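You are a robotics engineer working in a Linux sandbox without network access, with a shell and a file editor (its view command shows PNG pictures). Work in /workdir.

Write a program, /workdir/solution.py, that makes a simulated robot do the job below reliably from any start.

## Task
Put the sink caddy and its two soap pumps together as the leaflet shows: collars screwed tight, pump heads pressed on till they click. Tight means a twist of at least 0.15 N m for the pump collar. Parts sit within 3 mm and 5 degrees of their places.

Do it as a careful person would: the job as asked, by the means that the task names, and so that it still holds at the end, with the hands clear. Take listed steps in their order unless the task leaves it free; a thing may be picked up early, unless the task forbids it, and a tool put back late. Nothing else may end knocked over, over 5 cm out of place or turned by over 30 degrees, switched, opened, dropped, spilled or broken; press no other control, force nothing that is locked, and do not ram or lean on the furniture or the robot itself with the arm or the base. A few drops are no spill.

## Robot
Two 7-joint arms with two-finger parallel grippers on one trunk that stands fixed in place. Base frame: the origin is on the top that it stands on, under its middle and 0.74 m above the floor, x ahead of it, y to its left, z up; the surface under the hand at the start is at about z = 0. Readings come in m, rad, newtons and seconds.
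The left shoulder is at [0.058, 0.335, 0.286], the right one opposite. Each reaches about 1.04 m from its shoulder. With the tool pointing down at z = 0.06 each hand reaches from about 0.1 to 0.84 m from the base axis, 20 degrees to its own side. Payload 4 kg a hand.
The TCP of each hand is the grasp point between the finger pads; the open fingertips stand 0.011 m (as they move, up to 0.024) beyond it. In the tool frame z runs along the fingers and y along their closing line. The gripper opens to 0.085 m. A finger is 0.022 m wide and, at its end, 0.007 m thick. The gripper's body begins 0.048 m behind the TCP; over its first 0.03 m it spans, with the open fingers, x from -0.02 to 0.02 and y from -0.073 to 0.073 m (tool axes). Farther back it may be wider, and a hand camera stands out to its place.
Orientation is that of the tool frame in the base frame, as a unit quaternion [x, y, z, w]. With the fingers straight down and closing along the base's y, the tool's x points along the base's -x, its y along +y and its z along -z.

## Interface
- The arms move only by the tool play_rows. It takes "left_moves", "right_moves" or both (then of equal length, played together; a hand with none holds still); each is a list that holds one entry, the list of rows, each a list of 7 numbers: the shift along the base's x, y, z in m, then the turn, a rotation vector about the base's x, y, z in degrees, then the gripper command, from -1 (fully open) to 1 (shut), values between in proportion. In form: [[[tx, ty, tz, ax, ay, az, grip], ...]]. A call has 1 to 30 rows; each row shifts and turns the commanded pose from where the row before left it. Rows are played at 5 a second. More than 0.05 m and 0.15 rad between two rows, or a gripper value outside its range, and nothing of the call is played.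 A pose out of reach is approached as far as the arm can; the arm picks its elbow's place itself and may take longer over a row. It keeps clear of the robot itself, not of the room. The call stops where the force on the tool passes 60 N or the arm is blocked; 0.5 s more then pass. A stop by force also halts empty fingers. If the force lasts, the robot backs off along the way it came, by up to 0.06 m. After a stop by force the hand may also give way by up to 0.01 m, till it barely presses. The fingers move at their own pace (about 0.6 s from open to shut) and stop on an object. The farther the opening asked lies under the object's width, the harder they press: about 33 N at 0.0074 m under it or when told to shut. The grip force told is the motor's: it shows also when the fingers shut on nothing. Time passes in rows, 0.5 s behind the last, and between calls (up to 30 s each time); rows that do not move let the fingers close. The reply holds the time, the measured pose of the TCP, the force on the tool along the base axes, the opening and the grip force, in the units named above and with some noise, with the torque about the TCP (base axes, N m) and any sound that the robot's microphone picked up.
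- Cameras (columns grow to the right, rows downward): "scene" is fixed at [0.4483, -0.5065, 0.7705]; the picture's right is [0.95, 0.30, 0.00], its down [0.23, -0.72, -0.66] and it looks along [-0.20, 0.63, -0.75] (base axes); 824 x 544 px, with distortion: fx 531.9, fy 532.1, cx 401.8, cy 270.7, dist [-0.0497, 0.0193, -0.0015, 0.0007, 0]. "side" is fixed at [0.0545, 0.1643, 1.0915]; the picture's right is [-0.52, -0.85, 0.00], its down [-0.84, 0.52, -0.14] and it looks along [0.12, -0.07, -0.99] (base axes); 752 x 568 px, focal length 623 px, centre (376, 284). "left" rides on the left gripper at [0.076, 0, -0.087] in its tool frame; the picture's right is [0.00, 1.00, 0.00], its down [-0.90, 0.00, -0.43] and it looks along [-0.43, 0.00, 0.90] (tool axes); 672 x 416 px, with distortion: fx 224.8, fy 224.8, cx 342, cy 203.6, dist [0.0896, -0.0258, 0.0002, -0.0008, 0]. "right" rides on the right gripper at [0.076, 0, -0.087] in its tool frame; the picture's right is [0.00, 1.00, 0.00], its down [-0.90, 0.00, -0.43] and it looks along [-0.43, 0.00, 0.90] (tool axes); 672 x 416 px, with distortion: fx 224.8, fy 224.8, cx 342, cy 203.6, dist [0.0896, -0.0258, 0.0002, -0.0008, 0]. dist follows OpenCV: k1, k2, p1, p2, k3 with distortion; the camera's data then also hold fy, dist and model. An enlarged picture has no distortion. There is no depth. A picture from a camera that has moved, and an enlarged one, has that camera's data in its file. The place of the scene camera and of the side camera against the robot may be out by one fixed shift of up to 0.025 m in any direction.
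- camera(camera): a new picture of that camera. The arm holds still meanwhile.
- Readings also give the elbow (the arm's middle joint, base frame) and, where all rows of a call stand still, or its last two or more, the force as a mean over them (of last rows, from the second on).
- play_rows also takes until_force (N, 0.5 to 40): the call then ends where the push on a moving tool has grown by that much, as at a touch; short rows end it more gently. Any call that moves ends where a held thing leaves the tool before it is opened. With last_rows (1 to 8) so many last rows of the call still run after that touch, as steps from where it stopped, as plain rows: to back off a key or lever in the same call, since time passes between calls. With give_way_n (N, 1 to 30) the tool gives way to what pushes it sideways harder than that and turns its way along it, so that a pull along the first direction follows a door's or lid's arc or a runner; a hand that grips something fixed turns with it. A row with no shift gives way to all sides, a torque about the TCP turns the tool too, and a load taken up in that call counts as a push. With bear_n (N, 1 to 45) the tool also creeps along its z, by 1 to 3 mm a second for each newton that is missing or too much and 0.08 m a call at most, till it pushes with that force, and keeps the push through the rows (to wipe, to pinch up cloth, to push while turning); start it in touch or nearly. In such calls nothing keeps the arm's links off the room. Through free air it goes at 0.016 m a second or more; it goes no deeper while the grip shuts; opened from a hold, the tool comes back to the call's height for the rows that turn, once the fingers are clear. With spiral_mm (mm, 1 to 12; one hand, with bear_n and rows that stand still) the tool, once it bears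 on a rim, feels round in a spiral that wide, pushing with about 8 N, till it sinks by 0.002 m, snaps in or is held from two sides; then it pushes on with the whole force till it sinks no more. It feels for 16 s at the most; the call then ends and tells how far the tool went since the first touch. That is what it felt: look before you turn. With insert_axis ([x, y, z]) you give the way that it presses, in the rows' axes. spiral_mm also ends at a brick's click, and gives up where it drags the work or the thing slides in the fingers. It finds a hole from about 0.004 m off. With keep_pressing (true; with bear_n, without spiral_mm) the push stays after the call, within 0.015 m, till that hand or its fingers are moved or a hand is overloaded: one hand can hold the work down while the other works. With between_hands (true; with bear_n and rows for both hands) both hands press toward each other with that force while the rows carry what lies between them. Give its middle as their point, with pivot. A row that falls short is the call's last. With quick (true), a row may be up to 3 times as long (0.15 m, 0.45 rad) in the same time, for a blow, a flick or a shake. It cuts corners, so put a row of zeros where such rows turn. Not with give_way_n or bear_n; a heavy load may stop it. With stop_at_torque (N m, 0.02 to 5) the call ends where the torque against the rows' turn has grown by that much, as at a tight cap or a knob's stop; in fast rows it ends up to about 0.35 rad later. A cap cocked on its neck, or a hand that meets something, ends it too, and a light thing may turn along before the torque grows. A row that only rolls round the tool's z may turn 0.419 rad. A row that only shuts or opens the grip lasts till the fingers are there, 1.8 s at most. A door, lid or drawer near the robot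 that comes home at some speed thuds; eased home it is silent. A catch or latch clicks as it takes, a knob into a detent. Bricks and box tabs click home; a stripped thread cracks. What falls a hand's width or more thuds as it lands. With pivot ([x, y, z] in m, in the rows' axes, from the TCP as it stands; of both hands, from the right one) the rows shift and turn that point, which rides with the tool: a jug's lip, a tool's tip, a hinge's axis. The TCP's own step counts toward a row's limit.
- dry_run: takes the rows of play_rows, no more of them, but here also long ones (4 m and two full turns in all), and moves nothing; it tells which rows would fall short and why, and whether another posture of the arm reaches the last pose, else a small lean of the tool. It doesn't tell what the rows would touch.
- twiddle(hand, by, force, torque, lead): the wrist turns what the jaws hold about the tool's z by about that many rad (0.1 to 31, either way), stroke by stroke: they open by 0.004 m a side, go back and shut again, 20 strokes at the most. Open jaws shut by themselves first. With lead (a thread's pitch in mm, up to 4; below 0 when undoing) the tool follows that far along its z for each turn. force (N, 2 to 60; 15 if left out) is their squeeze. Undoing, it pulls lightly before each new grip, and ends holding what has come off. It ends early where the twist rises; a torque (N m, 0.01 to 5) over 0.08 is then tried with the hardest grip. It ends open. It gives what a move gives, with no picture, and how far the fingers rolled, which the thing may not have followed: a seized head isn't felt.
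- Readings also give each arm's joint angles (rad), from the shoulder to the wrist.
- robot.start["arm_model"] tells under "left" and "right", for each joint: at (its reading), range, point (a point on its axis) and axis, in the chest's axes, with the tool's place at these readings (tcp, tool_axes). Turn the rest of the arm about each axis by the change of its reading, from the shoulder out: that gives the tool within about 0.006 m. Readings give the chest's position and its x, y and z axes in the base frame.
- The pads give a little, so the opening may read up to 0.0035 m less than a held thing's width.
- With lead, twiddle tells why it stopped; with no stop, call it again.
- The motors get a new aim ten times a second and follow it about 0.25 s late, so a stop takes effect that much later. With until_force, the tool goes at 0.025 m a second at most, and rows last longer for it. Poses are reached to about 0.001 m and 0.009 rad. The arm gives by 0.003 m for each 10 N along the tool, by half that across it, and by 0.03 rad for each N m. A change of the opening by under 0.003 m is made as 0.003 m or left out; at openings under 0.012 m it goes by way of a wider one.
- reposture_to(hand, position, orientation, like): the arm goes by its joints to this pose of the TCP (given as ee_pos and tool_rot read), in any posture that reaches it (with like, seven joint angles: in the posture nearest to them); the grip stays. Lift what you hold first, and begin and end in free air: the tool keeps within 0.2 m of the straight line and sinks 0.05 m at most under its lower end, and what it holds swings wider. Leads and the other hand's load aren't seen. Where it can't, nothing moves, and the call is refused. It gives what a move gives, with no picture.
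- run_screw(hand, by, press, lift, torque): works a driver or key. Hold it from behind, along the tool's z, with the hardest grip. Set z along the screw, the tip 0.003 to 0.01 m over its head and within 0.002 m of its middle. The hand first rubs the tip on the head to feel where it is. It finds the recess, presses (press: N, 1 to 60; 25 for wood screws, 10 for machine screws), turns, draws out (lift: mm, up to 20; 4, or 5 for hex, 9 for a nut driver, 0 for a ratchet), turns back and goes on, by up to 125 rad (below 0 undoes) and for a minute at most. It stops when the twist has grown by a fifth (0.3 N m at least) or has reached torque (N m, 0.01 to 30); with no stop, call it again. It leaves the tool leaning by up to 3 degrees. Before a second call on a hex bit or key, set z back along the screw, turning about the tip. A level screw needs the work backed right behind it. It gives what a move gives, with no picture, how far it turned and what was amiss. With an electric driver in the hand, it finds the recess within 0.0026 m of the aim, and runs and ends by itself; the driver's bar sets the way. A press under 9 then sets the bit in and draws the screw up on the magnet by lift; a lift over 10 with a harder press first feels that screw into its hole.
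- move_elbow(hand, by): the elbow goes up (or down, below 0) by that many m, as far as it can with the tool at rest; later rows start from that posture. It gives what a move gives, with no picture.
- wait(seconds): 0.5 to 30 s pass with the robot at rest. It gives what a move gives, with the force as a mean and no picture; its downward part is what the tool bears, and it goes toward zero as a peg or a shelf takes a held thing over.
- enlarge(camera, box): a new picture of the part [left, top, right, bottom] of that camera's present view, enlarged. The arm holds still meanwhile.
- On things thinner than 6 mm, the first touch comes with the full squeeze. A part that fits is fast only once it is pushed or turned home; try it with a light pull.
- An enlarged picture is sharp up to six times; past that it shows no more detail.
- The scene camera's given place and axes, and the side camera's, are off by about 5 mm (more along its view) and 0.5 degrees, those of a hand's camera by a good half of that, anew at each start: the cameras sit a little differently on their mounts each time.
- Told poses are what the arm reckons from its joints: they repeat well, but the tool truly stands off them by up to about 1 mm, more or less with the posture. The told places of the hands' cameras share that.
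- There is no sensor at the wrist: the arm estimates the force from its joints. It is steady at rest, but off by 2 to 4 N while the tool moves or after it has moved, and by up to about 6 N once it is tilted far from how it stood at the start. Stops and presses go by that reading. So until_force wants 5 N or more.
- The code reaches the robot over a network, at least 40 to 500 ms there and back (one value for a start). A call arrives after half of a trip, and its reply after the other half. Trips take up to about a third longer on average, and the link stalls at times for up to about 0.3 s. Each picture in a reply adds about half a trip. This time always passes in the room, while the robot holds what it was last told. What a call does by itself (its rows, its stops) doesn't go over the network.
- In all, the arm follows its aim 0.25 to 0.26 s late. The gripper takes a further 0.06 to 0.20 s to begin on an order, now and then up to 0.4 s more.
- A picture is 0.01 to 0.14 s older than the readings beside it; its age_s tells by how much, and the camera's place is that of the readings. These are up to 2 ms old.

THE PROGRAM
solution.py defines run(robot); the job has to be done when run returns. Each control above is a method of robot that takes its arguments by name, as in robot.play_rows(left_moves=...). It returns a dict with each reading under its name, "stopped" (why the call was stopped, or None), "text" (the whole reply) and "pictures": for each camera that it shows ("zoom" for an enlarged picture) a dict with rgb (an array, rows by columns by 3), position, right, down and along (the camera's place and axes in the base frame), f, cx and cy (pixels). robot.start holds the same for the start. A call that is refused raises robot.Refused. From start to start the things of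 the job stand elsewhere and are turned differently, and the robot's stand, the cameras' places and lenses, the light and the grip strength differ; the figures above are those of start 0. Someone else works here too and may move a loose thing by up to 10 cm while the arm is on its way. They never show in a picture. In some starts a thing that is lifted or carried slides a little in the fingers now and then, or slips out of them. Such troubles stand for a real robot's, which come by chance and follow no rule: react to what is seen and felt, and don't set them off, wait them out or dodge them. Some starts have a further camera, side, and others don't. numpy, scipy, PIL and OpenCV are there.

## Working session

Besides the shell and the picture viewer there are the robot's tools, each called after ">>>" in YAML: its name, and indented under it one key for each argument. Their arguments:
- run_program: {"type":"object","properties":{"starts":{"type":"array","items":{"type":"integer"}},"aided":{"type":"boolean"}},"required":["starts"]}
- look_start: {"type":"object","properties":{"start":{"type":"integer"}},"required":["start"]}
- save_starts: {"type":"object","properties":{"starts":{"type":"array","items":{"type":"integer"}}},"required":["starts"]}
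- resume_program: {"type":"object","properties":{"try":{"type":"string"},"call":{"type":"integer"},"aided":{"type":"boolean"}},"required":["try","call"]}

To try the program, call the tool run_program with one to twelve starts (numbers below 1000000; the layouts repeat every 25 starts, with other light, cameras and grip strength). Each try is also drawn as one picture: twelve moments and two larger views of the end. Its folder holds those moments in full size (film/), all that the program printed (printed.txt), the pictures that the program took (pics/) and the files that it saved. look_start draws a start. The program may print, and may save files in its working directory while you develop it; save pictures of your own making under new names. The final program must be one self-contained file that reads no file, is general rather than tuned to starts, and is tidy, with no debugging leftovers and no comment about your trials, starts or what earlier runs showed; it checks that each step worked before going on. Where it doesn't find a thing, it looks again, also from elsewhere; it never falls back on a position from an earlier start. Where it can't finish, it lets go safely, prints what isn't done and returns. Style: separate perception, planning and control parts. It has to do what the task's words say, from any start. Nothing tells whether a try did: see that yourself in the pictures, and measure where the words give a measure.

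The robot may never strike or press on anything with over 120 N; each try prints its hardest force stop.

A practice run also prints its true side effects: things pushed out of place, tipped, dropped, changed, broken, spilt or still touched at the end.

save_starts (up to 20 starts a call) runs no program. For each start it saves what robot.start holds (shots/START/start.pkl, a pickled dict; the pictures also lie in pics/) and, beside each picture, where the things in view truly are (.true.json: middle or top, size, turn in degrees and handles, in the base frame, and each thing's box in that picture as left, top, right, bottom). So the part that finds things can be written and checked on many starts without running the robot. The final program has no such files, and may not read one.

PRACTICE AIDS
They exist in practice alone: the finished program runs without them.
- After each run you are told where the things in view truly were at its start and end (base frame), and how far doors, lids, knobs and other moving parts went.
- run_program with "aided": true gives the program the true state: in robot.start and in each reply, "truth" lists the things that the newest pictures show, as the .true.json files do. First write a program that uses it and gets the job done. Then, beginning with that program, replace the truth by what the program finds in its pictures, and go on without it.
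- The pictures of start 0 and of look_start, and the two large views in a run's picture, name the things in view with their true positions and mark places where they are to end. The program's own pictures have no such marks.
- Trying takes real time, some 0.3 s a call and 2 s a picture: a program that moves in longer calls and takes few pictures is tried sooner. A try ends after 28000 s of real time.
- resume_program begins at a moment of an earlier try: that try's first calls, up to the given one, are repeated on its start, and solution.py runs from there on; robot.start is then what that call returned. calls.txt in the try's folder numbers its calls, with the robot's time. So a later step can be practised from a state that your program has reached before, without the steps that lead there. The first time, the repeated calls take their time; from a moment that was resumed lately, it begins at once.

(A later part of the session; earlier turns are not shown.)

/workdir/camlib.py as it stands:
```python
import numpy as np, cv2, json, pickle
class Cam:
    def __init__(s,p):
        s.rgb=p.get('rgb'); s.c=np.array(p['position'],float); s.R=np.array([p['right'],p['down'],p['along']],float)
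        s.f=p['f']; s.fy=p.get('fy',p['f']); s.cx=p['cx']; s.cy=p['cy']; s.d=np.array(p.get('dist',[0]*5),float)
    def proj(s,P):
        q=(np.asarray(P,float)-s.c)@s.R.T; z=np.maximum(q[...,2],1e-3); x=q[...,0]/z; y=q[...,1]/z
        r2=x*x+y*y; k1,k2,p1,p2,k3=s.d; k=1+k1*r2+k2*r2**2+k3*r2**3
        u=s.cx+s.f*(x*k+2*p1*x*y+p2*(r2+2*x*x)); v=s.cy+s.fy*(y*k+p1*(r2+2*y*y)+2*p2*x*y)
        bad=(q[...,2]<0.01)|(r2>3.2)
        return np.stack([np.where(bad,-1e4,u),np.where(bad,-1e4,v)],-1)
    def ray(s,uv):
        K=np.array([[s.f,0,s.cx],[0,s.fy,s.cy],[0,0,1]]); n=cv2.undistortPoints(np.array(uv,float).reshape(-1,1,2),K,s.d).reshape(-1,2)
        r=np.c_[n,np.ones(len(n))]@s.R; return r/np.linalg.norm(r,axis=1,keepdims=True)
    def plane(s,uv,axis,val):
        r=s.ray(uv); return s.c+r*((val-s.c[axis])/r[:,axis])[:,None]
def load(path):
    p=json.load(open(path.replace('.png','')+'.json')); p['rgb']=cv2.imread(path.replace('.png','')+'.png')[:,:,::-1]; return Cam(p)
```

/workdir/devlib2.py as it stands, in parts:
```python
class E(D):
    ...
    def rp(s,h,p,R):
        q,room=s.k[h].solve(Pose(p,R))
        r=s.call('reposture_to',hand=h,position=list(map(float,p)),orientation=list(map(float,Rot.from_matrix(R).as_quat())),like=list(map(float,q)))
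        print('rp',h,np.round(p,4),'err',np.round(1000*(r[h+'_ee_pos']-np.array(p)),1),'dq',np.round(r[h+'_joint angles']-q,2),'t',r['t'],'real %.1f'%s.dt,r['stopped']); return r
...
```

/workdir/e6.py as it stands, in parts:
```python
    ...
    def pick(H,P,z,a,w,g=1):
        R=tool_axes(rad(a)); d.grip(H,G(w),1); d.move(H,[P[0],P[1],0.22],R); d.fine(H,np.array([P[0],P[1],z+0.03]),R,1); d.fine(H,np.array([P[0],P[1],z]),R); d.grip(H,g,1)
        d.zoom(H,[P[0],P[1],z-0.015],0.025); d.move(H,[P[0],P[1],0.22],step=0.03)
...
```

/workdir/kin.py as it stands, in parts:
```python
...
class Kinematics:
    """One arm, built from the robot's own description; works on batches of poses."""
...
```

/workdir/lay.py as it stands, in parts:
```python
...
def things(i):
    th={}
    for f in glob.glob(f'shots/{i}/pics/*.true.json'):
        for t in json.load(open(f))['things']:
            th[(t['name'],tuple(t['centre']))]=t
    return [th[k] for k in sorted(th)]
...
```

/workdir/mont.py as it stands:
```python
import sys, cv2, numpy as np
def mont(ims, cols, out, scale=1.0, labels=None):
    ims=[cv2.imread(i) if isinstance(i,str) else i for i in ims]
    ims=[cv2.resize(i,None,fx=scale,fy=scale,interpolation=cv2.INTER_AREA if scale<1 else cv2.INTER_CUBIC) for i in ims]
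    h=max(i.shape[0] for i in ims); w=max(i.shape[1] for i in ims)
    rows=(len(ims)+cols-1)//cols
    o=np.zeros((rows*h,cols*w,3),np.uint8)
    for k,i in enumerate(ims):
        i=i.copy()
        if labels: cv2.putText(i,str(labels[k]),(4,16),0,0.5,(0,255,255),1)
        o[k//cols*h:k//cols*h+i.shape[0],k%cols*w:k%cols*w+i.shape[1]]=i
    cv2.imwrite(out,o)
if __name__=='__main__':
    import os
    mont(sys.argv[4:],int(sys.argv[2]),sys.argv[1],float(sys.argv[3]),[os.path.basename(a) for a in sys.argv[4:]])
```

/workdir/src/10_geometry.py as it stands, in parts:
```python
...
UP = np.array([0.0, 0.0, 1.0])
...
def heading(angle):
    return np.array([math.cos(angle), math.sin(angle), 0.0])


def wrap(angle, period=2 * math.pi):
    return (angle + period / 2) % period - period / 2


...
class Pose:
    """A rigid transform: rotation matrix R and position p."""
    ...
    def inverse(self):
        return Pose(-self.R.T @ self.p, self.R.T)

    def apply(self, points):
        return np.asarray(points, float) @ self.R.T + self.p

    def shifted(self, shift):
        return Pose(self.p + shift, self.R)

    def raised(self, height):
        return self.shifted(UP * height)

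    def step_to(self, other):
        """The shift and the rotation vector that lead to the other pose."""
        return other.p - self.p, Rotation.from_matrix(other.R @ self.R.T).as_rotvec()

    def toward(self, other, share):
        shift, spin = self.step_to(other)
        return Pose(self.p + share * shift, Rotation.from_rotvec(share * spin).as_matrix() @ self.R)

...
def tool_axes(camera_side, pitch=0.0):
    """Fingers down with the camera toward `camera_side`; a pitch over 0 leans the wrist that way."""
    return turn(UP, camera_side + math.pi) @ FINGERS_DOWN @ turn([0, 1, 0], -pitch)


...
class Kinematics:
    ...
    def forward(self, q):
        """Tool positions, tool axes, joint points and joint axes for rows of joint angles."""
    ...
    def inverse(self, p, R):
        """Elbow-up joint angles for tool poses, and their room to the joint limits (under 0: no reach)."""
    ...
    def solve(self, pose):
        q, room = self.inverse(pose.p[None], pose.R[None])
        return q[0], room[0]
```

View /workdir/tmp/a.png

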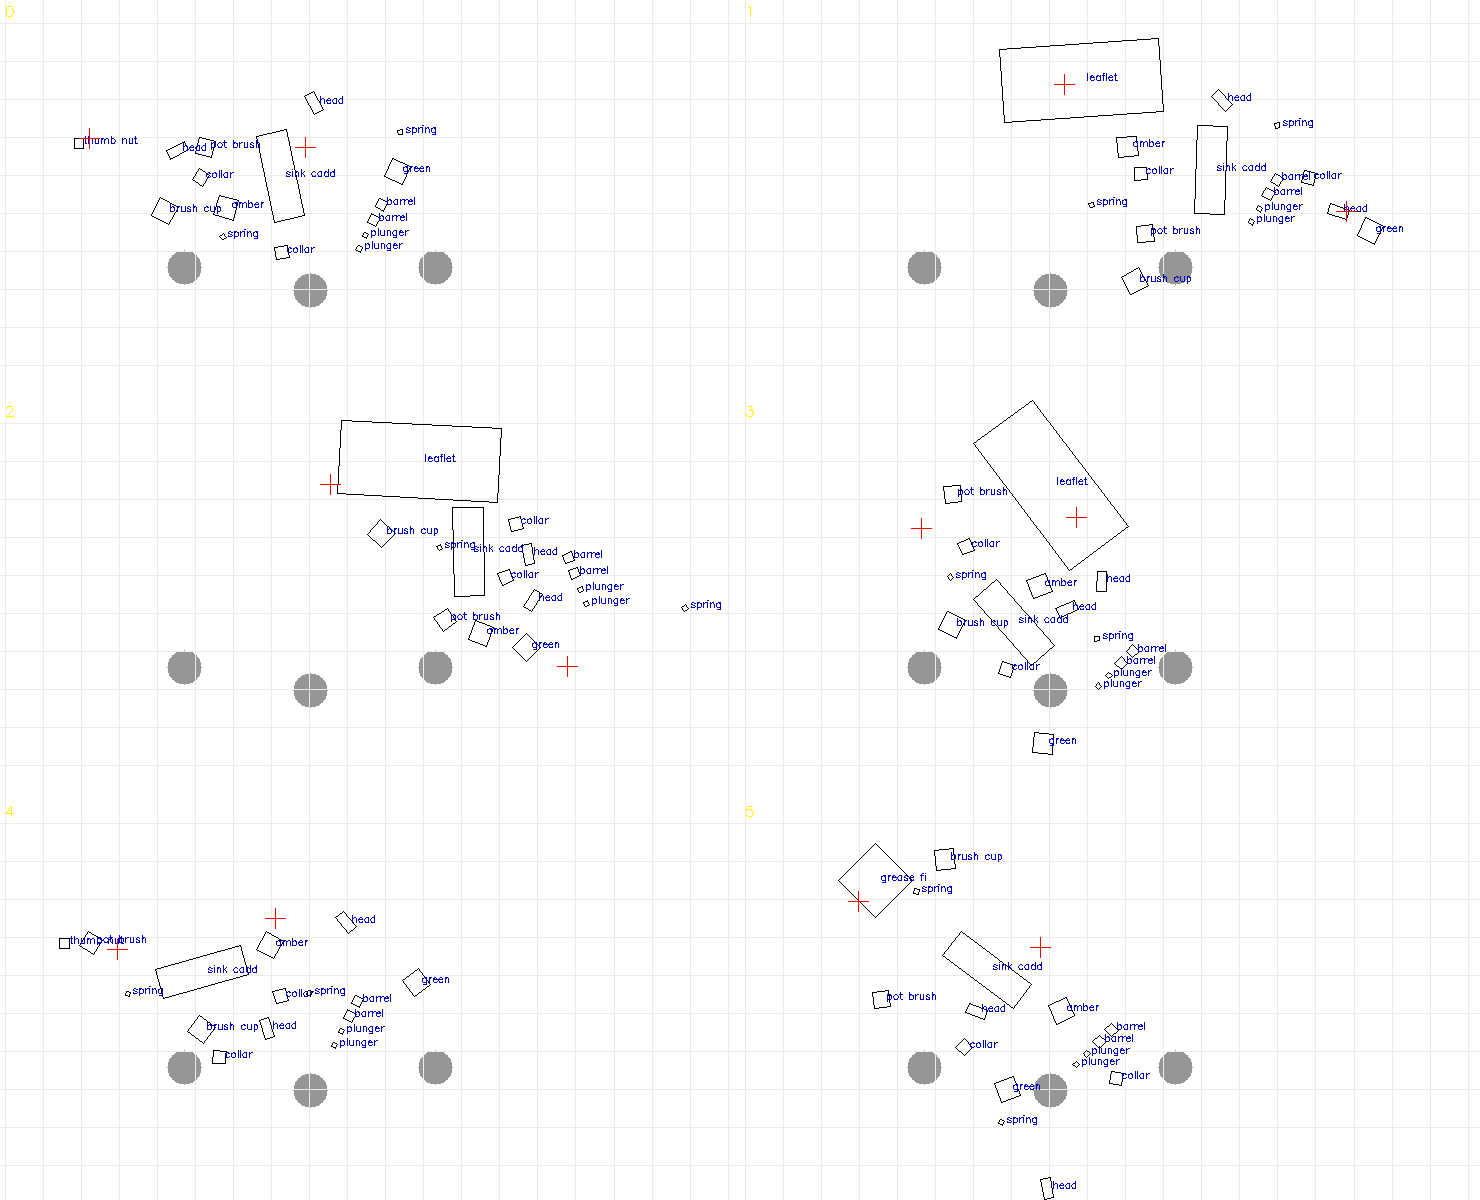

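View /workdir/tmp/b.png

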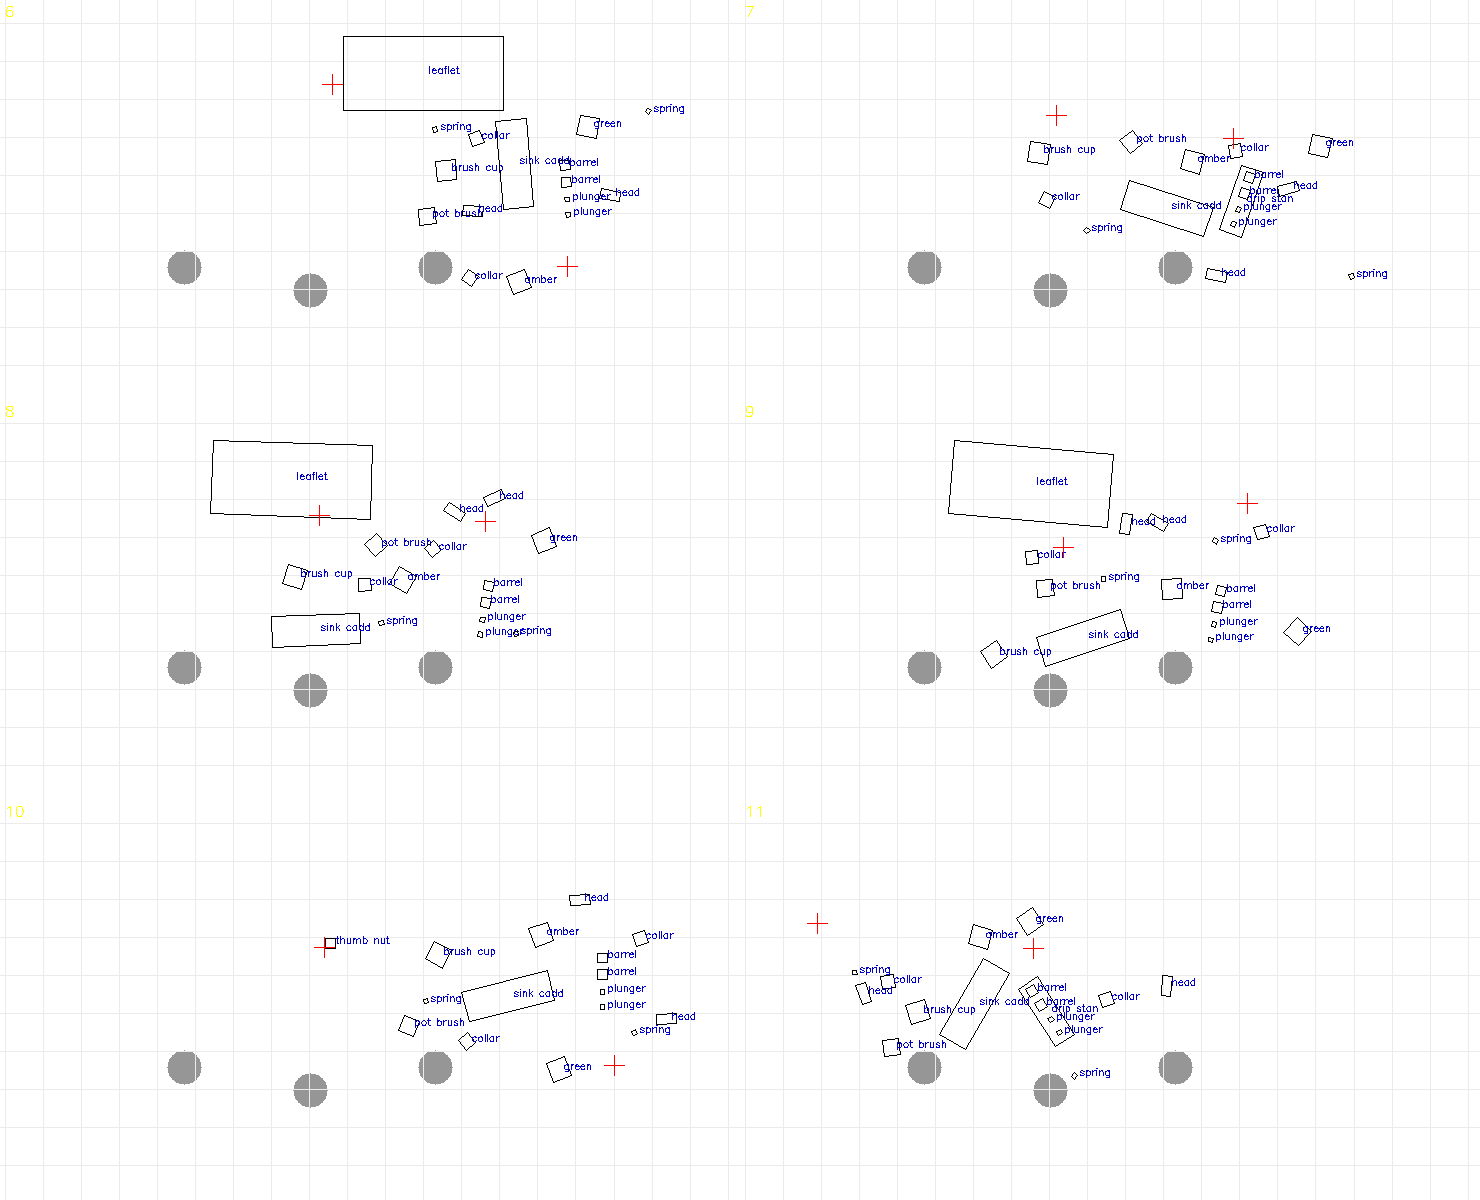

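```bash
cd /workdir && python3 - <<'E'
import pickle,numpy as np
np.set_printoptions(precision=3,suppress=True,linewidth=200)
from kin import *
for i in range(12):
    d=pickle.load(open(f'shots/{i}/start.pkl','rb'))
    k=Kinematics(d,'right'); kl=Kinematics(d,'left')
    print(i,k.shoulder,kl.shoulder,np.array(d['right_joint angles']),np.array(d['left_joint angles']),list(d['pictures']))
print(k.points,k.limits)
print([x for x in d.keys()])
E
grep -h "stopped\|left the tool" -r runs/*/printed.txt | cut -c1-260 | sort | uniq | head; cat runs/007_start0/calls.txt | cut -c1-200 | tail -12; ls runs/007_start0
```

```text
0 [ 0.06  -0.33   0.286] [0.06  0.33  0.286] [ 0.857  0.377  0.051  1.354 -0.019  1.408  2.335] [-0.363  0.262  0.374  1.415 -0.094  1.482 -2.407] ['scene', 'right', 'left', 'side']
1 [ 0.06  -0.33   0.286] [0.06  0.33  0.286] [-1.049  0.433  0.319  1.461 -0.14   1.269 -1.759] [ 0.592  0.775 -0.164  0.74   0.113  1.634  2.44 ] ['scene', 'right', 'left', 'side']
2 [ 0.06  -0.33   0.286] [0.06  0.33  0.286] [-1.44   0.086  0.141  1.669 -0.014  1.389 -1.555] [ 0.686  0.845  0.066  0.421 -0.052  1.878  2.485] ['scene', 'right', 'left', 'side']
3 [ 0.06  -0.33   0.286] [0.06  0.33  0.286] [ 0.312  0.443 -0.414  1.398  0.178  1.335  2.409] [-0.984  0.593 -1.518  1.735  0.602  1.405  2.506] ['scene', 'right', 'left', 'side']
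4 [ 0.06  -0.33   0.286] [0.06  0.33  0.286] [0.82  0.665 0.002 0.927 0.    1.55  2.323] [-0.106  0.103  0.471  1.599 -0.047  1.452 -2.56 ] ['scene', 'right', 'left', 'side']
5 [ 0.06  -0.33   0.286] [0.06  0.33  0.286] [ 0.876  0.405  0.049  1.349 -0.017  1.388  2.313] [ 0.194  0.489  0.963  1.347 -0.396  1.504 -2.405] ['scene', 'right', 'left', 'side']
6 [ 0.06  -0.33   0.286] [0.06  0.33  0.286] [-1.503  0.098  0.073  1.721 -0.007  1.323 -1.564] [ 0.698  0.813  0.066  0.623 -0.047  1.705  2.484] ['scene', 'right', 'left', 'side']
7 [ 0.06  -0.33   0.286] [0.06  0.33  0.286] [ 0.239  0.204  0.817  1.723 -0.155  1.281 -2.529] [ 0.485  0.585 -0.494  0.949  0.264  1.66   2.26 ] ['scene', 'right', 'left', 'side']
8 [ 0.06  -0.33   0.286] [0.06  0.33  0.286] [ 0.288  0.304  0.827  1.646 -0.23   1.293 -2.564] [ 0.478  0.604 -0.548  0.927  0.302  1.674  2.231] ['scene', 'right', 'left', 'side']
9 [ 0.06  -0.33   0.286] [0.06  0.33  0.286] [ 0.101  0.459  0.86   1.302 -0.344  1.529 -2.419] [ 0.824  0.447 -0.052  1.419  0.023  1.278  2.264] ['scene', 'right', 'left', 'side']
10 [ 0.06  -0.33   0.286] [0.06  0.33  0.286] [-1.133  0.442  0.681  1.379 -0.276  1.417 -1.333] [ 0.787  0.459 -0.115  1.421  0.054  1.264  2.234] ['scene', 'right', 'left', 'side']
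11 [ 0.06  -0.33   0.286] [0.06  0.33  0.286] [ 0.883  0.449  0.019  1.363 -0.009  1.328  2.278] [-0.426  0.421  0.328  1.447 -0.138  1.297 -2.377] ['scene', 'right', 'left', 'side']
[[ 0.06  -0.33   0.157]
 [ 0.064 -0.333  0.286]
 [ 0.127 -0.267  0.475]
 [ 0.18  -0.192  0.665]
 [ 0.307 -0.034  0.615]
 [ 0.374  0.044  0.59 ]
 [ 0.373  0.044  0.422]] [[-3.054  3.054]
 [-2.199  2.199]
 [-3.054  3.054]
 [ 0.035  2.531]
 [-3.054  3.054]
 [-2.042  2.042]
 [-3.054  3.054]]
['stopped', 'text', 't', 'left_ee_pos', 'left_tool_rot', 'left_ft_force', 'left_ft_torque', 'left_gripper_width', 'left_grasp_force', 'left_joint angles', 'left_elbow', 'right_ee_pos', 'right_tool_rot', 'right_ft_force', 'right_ft_torque', 'right_gripper_width', 'right_grasp_force', 'right_joint angles', 'right_elbow', 'chest position', 'chest axes', 'pictures', 'arm_model']
    {'stopped': "stopped in row 10 (right hand): the force on the tool changed by as much as was asked; the commanded pose now lies on the row's line, as far along as the tool got", 't': 39.2, 'right_ee_pos': [0.3749, 0.094, 0.0883], 'right_tool_rot': [0.779, 
    {'stopped': "stopped in row 12 (right hand): the force on the tool changed by as much as was asked; the commanded pose now lies on the row's line, as far along as the tool got", 't': 138.0, 'right_ee_pos': [0.3752, 0.0955, 0.149], 'right_tool_rot': [0.777,
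    {'stopped': "stopped in row 15 (right hand): the force on the tool changed by as much as was asked; the commanded pose now lies on the row's line, as far along as the tool got", 't': 174.9, 'right_ee_pos': [0.3755, 0.0956, 0.1406], 'right_tool_rot': [0.778
    {'stopped': "stopped in row 23 (right hand): the force on the tool changed by as much as was asked; the commanded pose now lies on the row's line, as far along as the tool got", 't': 119.1, 'right_ee_pos': [0.3693, 0.0942, 0.149], 'right_tool_rot': [-0.047
    {'stopped': "stopped in row 24 (right hand): the force on the tool changed by as much as was asked; the commanded pose now lies on the row's line, as far along as the tool got", 't': 66.2, 'right_ee_pos': [0.3754, 0.0942, 0.1392], 'right_tool_rot': [0.777,
    {'stopped': "stopped in row 7 (right hand): the force on the tool changed by as much as was asked; the commanded pose now lies on the row's line, as far along as the tool got", 't': 100.0, 'right_ee_pos': [0.3753, 0.096, 0.1493], 'right_tool_rot': [0.778, 
    {'stopped': "stopped in row 7 (right hand): the force on the tool changed by as much as was asked; the commanded pose now lies on the row's line, as far along as the tool got", 't': 90.7, 'right_ee_pos': [0.3753, 0.0951, 0.149], 'right_tool_rot': [0.776, -
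    {'stopped': None, 't': 139.6, 'right_ee_pos': [0.4208, 0.0578, 0.216], 'right_tool_rot': [-0.009, 1.0, 0.027, 0.011], 'right_ft_force': [-0.4, -7.4, -3.4], 'right_ft_torque': [1.1, -0.06, 0.54], 'right_gripper_width': 0.0198, 'right_grasp_force': 0.1}
['stopped', 'text', 't', 'left_ee_pos', 'left_tool_rot', 'left_ft_force', 'left_ft_torque', 'left_gripper_width', 'left_grasp_force', 'left_joint angles', 'left_elbow', 'right_ee_pos', 'right_tool_rot', 'right_ft_force', 'right_ft_torque', 'right_gripper_width
move right [ 0.224 -0.188  0.124] -> [0.2245, -0.1868, 0.1488] F [0.5, 0.2, 0.9] w 0.0 stopped in row 2 (right hand): the force on the tool changed by as much as was asked; the commanded pose now lies on the row's line, as far along as the tool got t 33.6 real
52 84.5 s play_rows
53 86.4 s play_rows
54 87.2 s play_rows
55 88.1 s play_rows
56 88.2 s enlarge
57 88.5 s enlarge
58 90.7 s play_rows
59 90.8 s enlarge
60 92.4 s play_rows
61 93.8 s play_rows
62 94.0 s enlarge
63 96.1 s play_rows
calls.txt
film
film.png
pics
printed.txt
solution.py
```

```bash
cd /workdir && cat > src/20_shapes.py <<'E'


# ======================================================================================
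# Shapes of the parts and of the robot
# ======================================================================================

def outside(*excess):
    """Signed distance to a convex solid, from the distances past each of its bounds."""
    return np.sqrt(sum(np.maximum(e, 0) ** 2 for e in excess)) + np.minimum(np.maximum.reduce(excess), 0)


class Drum:
    """A round section of a part, about the part's z axis."""

    def __init__(self, low, high, radius):
        self.low, self.high, self.radius = low, high, radius

    def distance(self, p):
        return outside(np.hypot(p[..., 0], p[..., 1]) - self.radius,
                       np.abs(p[..., 2] - (self.low + self.high) / 2) - (self.high - self.low) / 2)

    def corners(self):
        count = 8 if self.radius > 0.005 else 2
        levels = np.linspace(self.low, self.high, 2 + int((self.high - self.low) / 0.025))
        return np.array([heading(2 * math.pi * k / count) * self.radius + UP * z for k in range(count) for z in levels])


class Block:
    """A box between two opposite corners."""

    def __init__(self, low, high):
        self.low, self.high = np.array(low, float), np.array(high, float)

    def distance(self, p):
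        return outside(*np.moveaxis(np.abs(p - (self.low + self.high) / 2) - (self.high - self.low) / 2, -1, 0))

    def corners(self):
        steps = [np.linspace(a, b, 2 + int((b - a) / 0.03)) for a, b in zip(self.low, self.high)]
        grid = np.stack(np.meshgrid(*steps), -1).reshape(-1, 3)
        return grid[((grid == self.low) | (grid == self.high)).sum(1) >= 2]


class Shape:
    """A kind of part, standing on the origin of its own frame.

    `repeats` is how often it looks the same in one turn about z (0: it is round). The fingers take it
    across `width`, reaching down to one of the heights in `holds`.
    """

    def __init__(self, name, solids, repeats=0, width=None, holds=()):
        self.name, self.solids, self.repeats, self.width, self.holds = name, solids, repeats, width, holds
        self.corners = np.concatenate([solid.corners() for solid in solids])
        self.height = self.corners[:, 2].max()
        self.middle = UP * self.height / 2
        self.extent = np.linalg.norm(self.corners - self.middle, axis=1).max() + 0.002

    def distance(self, p):
        return np.minimum.reduce([solid.distance(p) for solid in self.solids])

    def turns(self, count=24):
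        """The turns about z that leave the part looking the same."""
        return np.arange(self.repeats or count) * 2 * math.pi / (self.repeats or count)


def bottle(name):
    return Shape(name, [Block((-0.026, -0.026, 0), (0.026, 0.026, 0.085)), Drum(0.085, 0.104, 0.013)],
                 repeats=4, width=0.052, holds=(0.060, 0.048))


CADDY = Shape("caddy", [Block((-0.116, -0.04, 0), (0.116, 0.04, 0.036))], repeats=2, width=0.08, holds=(0.008,))
AMBER_BOTTLE = bottle("amber bottle")
GREEN_BOTTLE = bottle("green bottle")
BARREL = Shape("barrel", [Drum(0, 0.05, 0.0025), Drum(0.05, 0.107, 0.009), Drum(0.094, 0.096, 0.0125)],
               width=0.018, holds=(0.098,))
SPRING = Shape("spring", [Drum(0, 0.026, 0.006)], width=0.012, holds=(0.014,))
PLUNGER = Shape("plunger", [Drum(0, 0.01, 0.006), Drum(0.01, 0.054, 0.004)], width=0.008, holds=(0.039,))
COLLAR = Shape("collar", [Drum(0, 0.03, 0.0165)], width=0.033, holds=(0.008,))
HEAD = Shape("head", [Drum(0, 0.024, 0.013), Block((0, -0.0045, 0.015), (0.04, 0.0045, 0.024))],
             repeats=1, width=0.026, holds=(0.004,))
CUP = Shape("cup", [Drum(0, 0.048, 0.026)], width=0.052, holds=(0.032,))
BRUSH = Shape("brush", [Drum(0, 0.04, 0.0215), Drum(0.04, 0.081, 0.014)], width=0.028, holds=(0.058,))
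STAND = Shape("stand", [Block((-0.03, -0.09, 0), (0.03, 0.09, 0.008)), Block((-0.02, 0, 0), (0.02, 0.088, 0.076)),
                        Block((-0.02, -0.088, 0), (0.02, 0, 0.04))], repeats=1)

WIDEST_OPENING = 0.085


def fingertip(opening):
    """How far the fingertips stand beyond the TCP at this opening."""
    return 0.024 - 0.057 * (1 - math.sqrt(1 - ((opening / 2 - 0.005) / 0.057) ** 2))


def hand_balls(opening):
    """Balls (x, y, z, radius, least gap) in the tool frame that cover the hand."""
    tip, y = fingertip(opening), opening / 2
    elbow = (0.060 + 0.08 * opening, -0.063 - 0.34 * opening)
    balls = [(0, 0, -0.069, 0.02, 0.003), (0, 0, -0.115, 0.04, 0.006), (0.08, 0, -0.099, 0.024, 0.006),
             (0.05, 0, -0.11, 0.02, 0.006), (-0.046, 0, -0.105, 0.024, 0.004)]
    balls += [(0, 0, z, 0.045, 0.008) for z in (-0.15, -0.19, -0.23, -0.27)]
    for side in (-1, 1):
        balls += [(x, side * (y + 0.0035), tip - 0.0035, 0.0035, 0.0007) for x in (-0.0075, 0, 0.0075)]
        balls += [(0, side * 0.025, -0.08, 0.02, 0.003), (0.06, side * 0.025, -0.153, 0.026, 0.006)]
        for x in (-1, 1):
            balls += [(x * 0.005, side * (y + 0.007), tip - back, 0.007, 0.001) for back in (0.013, 0.023, 0.033)]
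            balls += [(x * 0.01, side * (y + 0.02), tip - 0.046, 0.012, 0.002),
                      (x * 0.008, side * (y / 2 + 0.01), -0.045, 0.012, 0.002),
                      (x * 0.008, side * (y + 0.02 + elbow[0]) / 2, (tip - 0.046 + elbow[1]) / 2, 0.012, 0.002),
                      (x * 0.008, side * (elbow[0] - 0.003), elbow[1], 0.012, 0.002)]
    return np.array(balls)


def rod_distance(p, a, b):
    """Distance to the line from a to b."""
    a, along = np.asarray(a, float), np.subtract(b, a)
    share = np.clip((p - a) @ along / (along @ along), 0, 1)
    return np.linalg.norm(p - a - share[..., None] * along, axis=-1)


TRUNK = Shape("trunk", [Drum(0, 0.085, 0.05), Block((-0.115, -0.03, 0.08), (0.07, 0.03, 0.13))])
MAST = ((0, 0, 0.1), (-0.215, 0, 1.0), 0.018)
LINK_RADIUS = 0.047
E
cat > src/30_world.py <<'E'


# ======================================================================================
# What is known of the room
# ======================================================================================

class Part:
    """One thing on the table. `pose` is None while its place is unknown or a hand holds it."""

    def __init__(self, shape, pose=None):
        self.shape, self.pose = shape, pose
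        self.fitted = False

    @property
    def middle(self):
        return self.pose.apply(self.shape.middle)

    def distance(self, points):
        return self.shape.distance((points - self.pose.p) @ self.pose.R)


class World:
    """The parts, the robot's fixed body and a map of whatever else stands around."""

    def __init__(self, shoulders, room):
        self.shoulders, self.room = shoulders, room
        self.parts = []

    def of_shape(self, shape):
        return [part for part in self.parts if part.shape is shape]

    def robot_distance(self, points):
        distances = [TRUNK.distance(points), rod_distance(points, *MAST[:2]) - MAST[2]]
        for shoulder in self.shoulders:
            distances.append(rod_distance(points, shoulder * [1, 1, 0], shoulder) - LINK_RADIUS)
            distances.append(np.linalg.norm(points - shoulder, axis=-1) - 0.075)
        return np.minimum.reduce(distances)

    def part_distance(self, points, ignore=(), within=0.08):
        """Distance to the nearest part; exact where it is under `within`."""
        nearest = np.full(points.shape[:-1], within)
        low = np.flatnonzero(points[..., 2] < 0.2 + within)
        flat, near_table = nearest.reshape(-1), points.reshape(-1, 3)[low]
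        for part in self.parts:
            if part.pose is None or part in ignore:
                continue
            offset = near_table - part.middle
            close = np.einsum("ij,ij->i", offset, offset) < (part.shape.extent + within) ** 2
            flat[low[close]] = np.minimum(flat[low[close]], part.distance(near_table[close]))
        return nearest

    def distance(self, points, ignore=()):
        """Distance to the nearest obstacle other than the table, less a margin for what is known roughly."""
        return np.minimum.reduce([self.part_distance(points, ignore), self.robot_distance(points) - 0.006,
                                  self.room.distance(points) - 0.004])
E
cat > src/60_planning.py <<'E'


# ======================================================================================
# Planning
# ======================================================================================

TRAVEL_HEIGHT = 0.135
TRAVEL_GAP = 0.02
FINGER_PLAY = 0.014
RELEASE_PLAY = 0.008
PITCHES = np.radians([0, -15, 15, -30, 30, -45, 45, -60, 60, -75, 75, -90, 90, -105, 105, -120, 120, -135, 135])


class Trouble(Exception):
    """A step did not go as planned."""


class Grasp:
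    """A way to hold a part: the tool's pose in the part's frame."""

    def __init__(self, shape, hold, pitch, side):
        self.shape, self.hold, self.pitch, self.side = shape, hold, pitch, side
        axes = tool_axes(side, pitch)
        height = hold + 0.008 * abs(math.cos(pitch)) + 0.011 * abs(math.sin(pitch))
        self.tool = Pose(UP * height - axes[:, 2] * (fingertip(shape.width) - 0.008), axes)

    @property
    def family(self):
        """Grasps of one family cannot be told apart once the part is in the hand."""
        period = 2 * math.pi / self.shape.repeats if self.shape.repeats else None
        return self.hold, self.pitch, round(wrap(self.side, period), 2) if period else 0


@functools.cache
def grasps_of(shape):
    if shape is HEAD:
        sides = np.radians([0, 30, 150, 180, 210, 330])
    else:
        sides = shape.turns()
    return [Grasp(shape, hold, pitch, side) for hold in shape.holds for pitch in PITCHES for side in sides]


class Dock:
    """Where one hand takes or leaves a part: the tool's pose there and the way out, ending in free air."""

    def __init__(self, arm, grasp, way, cost):
        self.arm, self.grasp, self.way, self.cost = arm, grasp, way, cost

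    @property
    def hover(self):
        return self.way[-1]


class Planner:
    """Finds grasps, places and paths that keep clear of everything known."""

    def __init__(self, world, arms):
        self.world, self.arms = world, arms
        self.random = np.random.default_rng(0)
        self.refused = []

    # ---- clearance ----

    @staticmethod
    def body(arm, q, opening, load=None):
        """Centres, radii and least gaps of the balls that cover hand, load and links at these joint angles."""
        p, R, joints, _ = arm.kinematics.forward(q)
        balls = hand_balls(opening)
        if load is not None:
            balls = np.r_[balls, np.c_[load, np.zeros(len(load)), np.full(len(load), 0.001)]]
        links = [joints[:, 1] + s * (joints[:, 3] - joints[:, 1]) for s in (0.45, 0.6, 0.75, 0.9)]
        links += [joints[:, 3] + s * (joints[:, 5] - joints[:, 3]) for s in np.linspace(0, 1, 7)]
        centres = np.concatenate([p[:, None] + balls[:, :3] @ R.transpose(0, 2, 1), np.stack(links, 1)], 1)
        return (centres, np.r_[balls[:, 3], np.full(len(links), LINK_RADIUS + 0.008)],
                np.r_[balls[:, 4], np.full(len(links), 0.012)])

    def other(self, arm):
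        return self.arms[1 - self.arms.index(arm)]

    def gaps(self, arm, q, opening, load=None, ignore=(), other_arm=False):
        """Each ball's room to spare toward the obstacles, and its height over the table."""
        centres, radii, least = self.body(arm, q, opening, load)
        distance = self.world.distance(centres, ignore)
        if other_arm:
            other = self.other(arm)
            balls, sizes, _ = self.body(other, other.joints[None], other.opening, other.load)
            big = sizes > 0.01
            apart = spatial.distance.cdist(centres.reshape(-1, 3), balls[0, big]) - sizes[big] - 0.02
            distance = np.minimum(distance, apart.min(1).reshape(distance.shape))
        return distance - radii - least, centres[..., 2] - radii - least

    def strain(self, arm, poses, opening, load=None, ignore=(), other_arm=False):
        """How awkward each pose is for this arm; infinite where it cannot be taken."""
        p, R = np.array([pose.p for pose in poses]), np.array([pose.R for pose in poses])
        cost = np.full(len(poses), np.inf)
        q, room = arm.kinematics.inverse(p, R)
        for side, pose in self.refused:
            if side == arm.side:
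                alike = (np.linalg.norm(p - pose.p, axis=1) < 0.04) & (np.sum(R * pose.R, (1, 2)) > 2.9)
                room[alike] = -1
        reached = np.flatnonzero(room > 0.04)
        for rows in np.array_split(reached, 1 + len(reached) // 400) if len(reached) else ():
            gap, height = self.gaps(arm, q[rows], opening, load, ignore, other_arm)
            crowding = np.exp(-np.maximum(gap, 0) / 0.008).sum(1) * 0.1 + 1.5 * np.exp(-gap.min(1).clip(0) / 0.004)
            posture = 2 * np.exp(-room[rows] / 0.1) + 0.6 * np.exp(-(q[rows, 1] / 0.15) ** 2)
            cost[rows] = np.where((gap.min(1) > 0) & (height.min(1) > -0.002), crowding + posture, np.inf)
        return cost

    # ---- taking and leaving parts ----

    def docks(self, arm, part, pose, play, grasps=None, ignore=(), depth=0.01, mouth=0.0):
        """The ways in which this arm can reach the part at `pose` and draw it out, cheapest first.

        The part slides `depth` straight up out of its seat; `mouth` is the height that it must clear.
        """
        shape = part.shape
        found = [(grasp, pose @ grasp.tool) for grasp in grasps or grasps_of(shape)]
        found = [(g, tool) for g, tool in found if abs(tool.R[2, 1]) < 0.2 and tool.R[2, 2] < 0.05]
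        if not found:
            return []
        opening = min(shape.width + play, WIDEST_OPENING)
        costs = self.strain(arm, [tool for _, tool in found], opening, ignore=(part, *ignore))
        bottom = pose.apply(shape.corners)[:, 2].min()
        rise = max(TRAVEL_HEIGHT, mouth + 0.03) - bottom
        docks = []
        for slant in (0, 1):
            ways = []
            for (grasp, tool), cost in zip(found, costs):
                if np.isfinite(cost) and (not slant or 0.3 < -tool.R[2, 2] < 0.98):
                    out = tool.R[:, 2] / tool.R[2, 2] if slant else UP
                    free = tool.raised(depth)
                    ways.append(Dock(arm, grasp, [tool, free, free.shifted(out * (rise - depth))], cost + slant))
            for share in (1, 0.6, 0.3, 0.1) if ways else ():
                more = self.strain(arm, [d.way[1].toward(d.way[2], share) for d in ways], opening, ignore=(part,))
                for dock, cost in zip(ways, more):
                    dock.cost += cost / 4
                ways = [dock for dock in ways if np.isfinite(dock.cost)]
                if not ways:
                    break
            for dock in ways:
                tilt = math.acos(min(1, -dock.way[0].R[2, 2]))
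                dock.cost += 1.2 * tilt + 0.3 * shape.holds.index(dock.grasp.hold)
            docks += [dock for dock in ways if not slant or self.carries_clear(dock, part)]
        return sorted(docks, key=lambda dock: dock.cost)

    def carries_clear(self, dock, part):
        corners = dock.grasp.tool.inverse().apply(part.shape.corners)
        swept = np.array([dock.way[1].toward(dock.way[2], s).apply(corners) for s in np.linspace(0, 1, 8)])
        return self.world.distance(swept, (part,)).min() > 0.003

    @staticmethod
    def best_pair(picks, puts):
        """The cheapest pick and put that share the hand and the hold, or None."""
        cheapest = {}
        for put in reversed(puts):
            cheapest[put.arm.side, put.grasp.family] = put
        pairs = [(pick, cheapest[key]) for pick in picks if (key := (pick.arm.side, pick.grasp.family)) in cheapest]
        return min(pairs, key=lambda pair: pair[0].cost + pair[1].cost, default=None)

    # ---- paths ----

    def glide(self, arm, a, b):
        """Joint angles at short steps from a to b."""
        return np.linspace(a, b, 3 + int(np.abs(b - a) @ [50, 50, 20, 35, 15, 15, 8]))

    def way_points(self, arm, start, goal):
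        """Poses worth passing through between two poses."""
        poses = [pose.raised(h) for pose in (start, goal) for h in (0.04, 0.08, 0.14, 0.22)]
        poses += [pose.shifted(-pose.R[:, 2] * back) for pose in (start, goal) for back in (0.05, 0.12)]
        shoulder = arm.kinematics.shoulder
        bearings = [math.atan2(*(pose.p - shoulder)[1::-1]) for pose in (start, goal)]
        for _ in range(70):
            bearing = self.random.uniform(min(bearings) - 0.5, max(bearings) + 0.5)
            p = shoulder * [1, 1, 0] + heading(bearing) * self.random.uniform(0.22, 0.58)
            poses.append(Pose(p + UP * self.random.uniform(0.2, 0.5), tool_axes(bearing + self.random.uniform(-2.6, 2.6))))
        return poses

    def route(self, arm, goal, other_arm=True):
        """Joint angles of the corners of a free path to the goal, or None."""
        ends, room = arm.kinematics.inverse(np.array([arm.aim.p, goal.p]), np.array([arm.aim.R, goal.R]))
        if room[1] <= 0:
            return None

        def margins(q):
            gap, height = self.gaps(arm, q, arm.opening, arm.load, other_arm=other_arm)
            return gap.min(1), height.min(1)

        at_ends = margins(ends)
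        least_gap = min(TRAVEL_GAP, at_ends[0].min() - 0.003)
        least_height = min(TRAVEL_HEIGHT, at_ends[1].min()) - 0.012

        def free(q):
            gap, height = margins(q)
            return (gap > least_gap) & (height > least_height)

        if free(self.glide(arm, *ends)).all():
            return list(ends)
        poses = self.way_points(arm, arm.aim, goal)
        q, room = arm.kinematics.inverse(np.array([w.p for w in poses]), np.array([w.R for w in poses]))
        q = q[room > 0.06]
        nodes = np.r_[ends, q[free(q)]]
        lengths = spatial.distance.cdist(*[nodes * [0.4, 0.5, 0, 0.35, 0.2, 0.2, 0.06]] * 2) + 0.02
        lengths[0, 1] = lengths[1, 0] = 0
        checked = set()
        while len(checked) < 150:
            _, before = csgraph.dijkstra(lengths, indices=0, return_predecessors=True)
            path = [1]
            while path[0] > 0:
                path.insert(0, before[path[0]])
            if path[0] < 0:
                return None
            for i, j in zip(path, path[1:]):
                if (i, j) not in checked:
                    checked.add((i, j))
                    if not free(self.glide(arm, nodes[i], nodes[j])).all():
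                        lengths[i, j] = lengths[j, i] = 0
                        break
            else:
                return list(nodes[path])
        return None

    def parking(self, arm):
        """Poses, best first, where an idle arm stands aside on its own side."""
        shoulder = arm.kinematics.shoulder
        outward = math.copysign(math.pi / 2, shoulder[1])
        options = [(bearing, reach, height) for bearing in np.radians([0, -20, 20, -40, 40, -60, 60])
                   for reach in (0.3, 0.22) for height in (0.33, 0.42)]
        poses = [Pose(shoulder * [1, 1, 0] + heading(outward + b) * r + UP * h, tool_axes(outward + b))
                 for b, r, h in options]
        cost = self.strain(arm, poses, WIDEST_OPENING) * 3 + [abs(b) + h - r for b, r, h in options]
        return [poses[i] for i in np.argsort(cost) if np.isfinite(cost[i])]
E
cat > src/70_control.py <<'E'


# ======================================================================================
# Control
# ======================================================================================

class OutOfReach(Trouble):
    """The arm did not get to where it was sent."""


class Slipped(Trouble):
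    """The held part left the fingers."""


class Arm:
    """Drives one arm and keeps track of its commanded pose and of what it holds."""

    def __init__(self, robot, side):
        self.robot, self.side = robot, side
        self.kinematics = Kinematics(robot.start, side)
        self.held = self.in_hand = None
        self.squeeze = -1.0
        self.read(robot.start)
        self.aim = self.pose

    def read(self, reply):
        reading = {key[len(self.side) + 1:]: value for key, value in reply.items() if key.startswith(self.side)}
        self.pose = Pose(reading["ee_pos"], Rotation.from_quat(reading["tool_rot"]).as_matrix())
        self.joints = np.array(reading["joint angles"])
        self.opening = reading["gripper_width"]
        self.force, self.torque = np.array(reading["ft_force"]), np.array(reading["ft_torque"])
        return reply

    @property
    def load(self):
        """The corners of the held part in the tool frame."""
        return None if self.held is None else self.in_hand.apply(self.held.shape.corners)

    def rows_through(self, poses, step):
        rows, last = [], self.aim
        for pose in poses:
            shift, spin = last.step_to(pose)
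            count = max(1, math.ceil(max(np.linalg.norm(shift) / step, np.linalg.norm(spin) / min(0.14, 8 * step))))
            rows += [[*(shift / count).tolist(), *np.degrees(spin / count).tolist(), self.squeeze]] * count
            last = pose
        return rows

    def play(self, rows, **options):
        """Plays rows and returns why they were stopped, if they were."""
        for first in range(0, len(rows), 30):
            reply = self.read(self.robot.play_rows(**{self.side + "_moves": [rows[first:first + 30]]}, **options))
            played = np.array(rows[first:first + 30])
            for row in played:
                self.aim = Pose(self.aim.p + row[:3], Rotation.from_rotvec(row[3:6], True).as_matrix() @ self.aim.R)
            shift, spin = self.pose.step_to(self.aim)
            astray = np.linalg.norm(shift) > 0.005 or np.linalg.norm(spin) > 0.04
            if reply["stopped"] or astray or "bear_n" in options:
                self.aim = self.pose
            if self.held and self.opening < self.held.shape.width - 0.005:
                raise Slipped(f"the {self.held.shape.name} slipped out of the {self.side} hand")
            if reply["stopped"]:
                return reply["stopped"]
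            if astray and "bear_n" not in options:
                raise OutOfReach(f"the {self.side} arm fell short of its aim")
        return None

    def move(self, *poses, step=0.03):
        """Straight moves through free air."""
        stopped = self.play(self.rows_through(poses, step))
        if stopped:
            raise OutOfReach(f"the {self.side} arm was stopped: {stopped}")

    def follow(self, corners, goal):
        """Follows a path that is straight in the joints between its corners."""
        poses = []
        for a, b in zip(corners, corners[1:]):
            q = np.linspace(a, b, 60)
            p, R, _, _ = self.kinematics.forward(q)
            spin = Rotation.from_matrix(R[1:] @ R[:-1].transpose(0, 2, 1)).magnitude()
            effort = np.r_[0, np.cumsum(np.maximum(np.linalg.norm(np.diff(p, axis=0), axis=1) / 0.04, spin / 0.13))]
            shares = np.interp(np.linspace(0, effort[-1], math.ceil(effort[-1]) + 2)[1:], effort, np.linspace(0, 1, 60))
            p, R, _, _ = self.kinematics.forward(a + shares[:, None] * (b - a))
            poses += [Pose(*pose) for pose in zip(p, R)]
        self.move(*poses[:-1], goal, step=0.048)

    def feel(self, goal, force=6.0, step=0.005):
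        """Moves until the tool touches something; tells whether it did."""
        return self.play(self.rows_through([goal], step), until_force=force) is not None

    def press(self, force, rows=4, **options):
        """Bears straight down with this force."""
        return self.play([[0, 0, 0, 0, 0, 0, self.squeeze]] * rows, bear_n=force, **options)

    def set_opening(self, width):
        self.squeeze = float(np.clip(1 - 2 * width / WIDEST_OPENING, -1, 1))
        self.play([[0, 0, 0, 0, 0, 0, self.squeeze]])

    def straighten_elbow(self):
        """Brings the elbow back over the arm, as the planner takes it to stand."""
        wanted, room = self.kinematics.solve(self.aim)
        if room > 0 and np.abs(self.joints - wanted).max() > 0.35:
            before = self.joints
            self.read(self.robot.move_elbow(hand=self.side, by=0.2))
            log("elbow", self.side, before, self.joints, wanted.round(2))
            if np.abs(self.joints - wanted).max() > 0.6:
                self.reposture(self.aim, wanted)
            self.aim = self.pose

    def reposture(self, goal, joints):
        try:
            self.read(self.robot.reposture_to(hand=self.side, position=goal.p.tolist(), like=joints.tolist(),
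                                              orientation=Rotation.from_matrix(goal.R).as_quat().tolist()))
            log("reposture", self.side, self.joints, joints.round(2))
        except self.robot.Refused as refusal:
            log("reposture refused", refusal)
        self.aim = self.pose
E
cat > src/00_head.py <<'E'
import functools
import math

import cv2
import numpy as np
from scipy import ndimage, optimize, spatial
from scipy.sparse import csgraph
from scipy.spatial.transform import Rotation

STRAIGHTEST_ELBOW = 0.3
E
python3 - <<'E'
import json,glob
from lay import things
for i in range(12):
    print(i,[(t['name'],t['centre'],t['size'],t['yaw']) for t in things(i) if t['name'] in ('drip stand','leaflet')], [(t['centre'][:2],t['yaw']) for t in things(i) if t['name'] in ('pump barrel','pump plunger')] if i in (7,11) else '')
E
ls runs/003_start0/pics runs/005_start25/pics | grep png | tr '\n' ' '
```

```text
0 [] 
1 [('leaflet', [0.551, -0.083, 0.133], [0.42, 0.193, 0.265], -86.0)] 
2 [('leaflet', [0.602, -0.288, 0.133], [0.42, 0.193, 0.265], -93.0)] 
3 [('leaflet', [0.54, -0.003, 0.133], [0.42, 0.193, 0.265], -143.0)] 
4 [] 
5 [] 
6 [('leaflet', [0.57, -0.298, 0.133], [0.42, 0.193, 0.265], -90.0)] 
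7 [('drip stand', [0.234, -0.504, 0.038], [0.06, 0.18, 0.076], -109.0)] [([0.255, -0.511], 161.0), ([0.297, -0.525], 161.0), ([0.173, -0.483], 161.0), ([0.211, -0.496], 161.0)]
8 [('leaflet', [0.553, 0.048, 0.133], [0.42, 0.193, 0.265], -92.0)] 
9 [('leaflet', [0.541, 0.05, 0.133], [0.42, 0.193, 0.265], -95.0)] 
10 [] 
11 [('drip stand', [0.206, 0.01, 0.038], [0.06, 0.18, 0.076], -57.0)] [([0.224, 0.023], -147.0), ([0.261, 0.047], -147.0), ([0.152, -0.025], -147.0), ([0.186, -0.003], -147.0)]
000_left.png 000_right.png 000_scene.png 000_side.png 006_zoom.png 009_zoom.png 013_zoom.png 016_right.png 017_zoom.png 018_zoom.png 020_zoom.png 021_zoom.png 022_scene.png 000_left.png 000_right.png 000_scene.png 000_side.png 004_left.png 005_zoom.png 009_left.png 010_zoom.png 018_right.png 019_zoom.png 022_right.png 
```

```bash
cd /workdir && python3 - <<'E'
import cv2,numpy as np,json
from mont import mont
from camlib import load
from lay import things
ims=[]
for i in range(12):
    T=things(i); b=[t['centre'] for t in T if t['name'] in('pump barrel','pump plunger')]
    c=np.mean(b,0); c[2]=0.05
    cam=load(f'shots/{i}/pics/000_scene.png'); u,v=cam.proj(c); s=int(0.12*cam.f/np.linalg.norm(c-cam.c))
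    im=cv2.getRectSubPix(cam.rgb[:,:,::-1].copy(),(2*s,2*s),(float(u),float(v)))
    ims.append(cv2.resize(im,(330,330),interpolation=cv2.INTER_CUBIC))
mont(ims,4,'tmp/a.png',1,list(range(12)))
E
```

```text
(no output)
```

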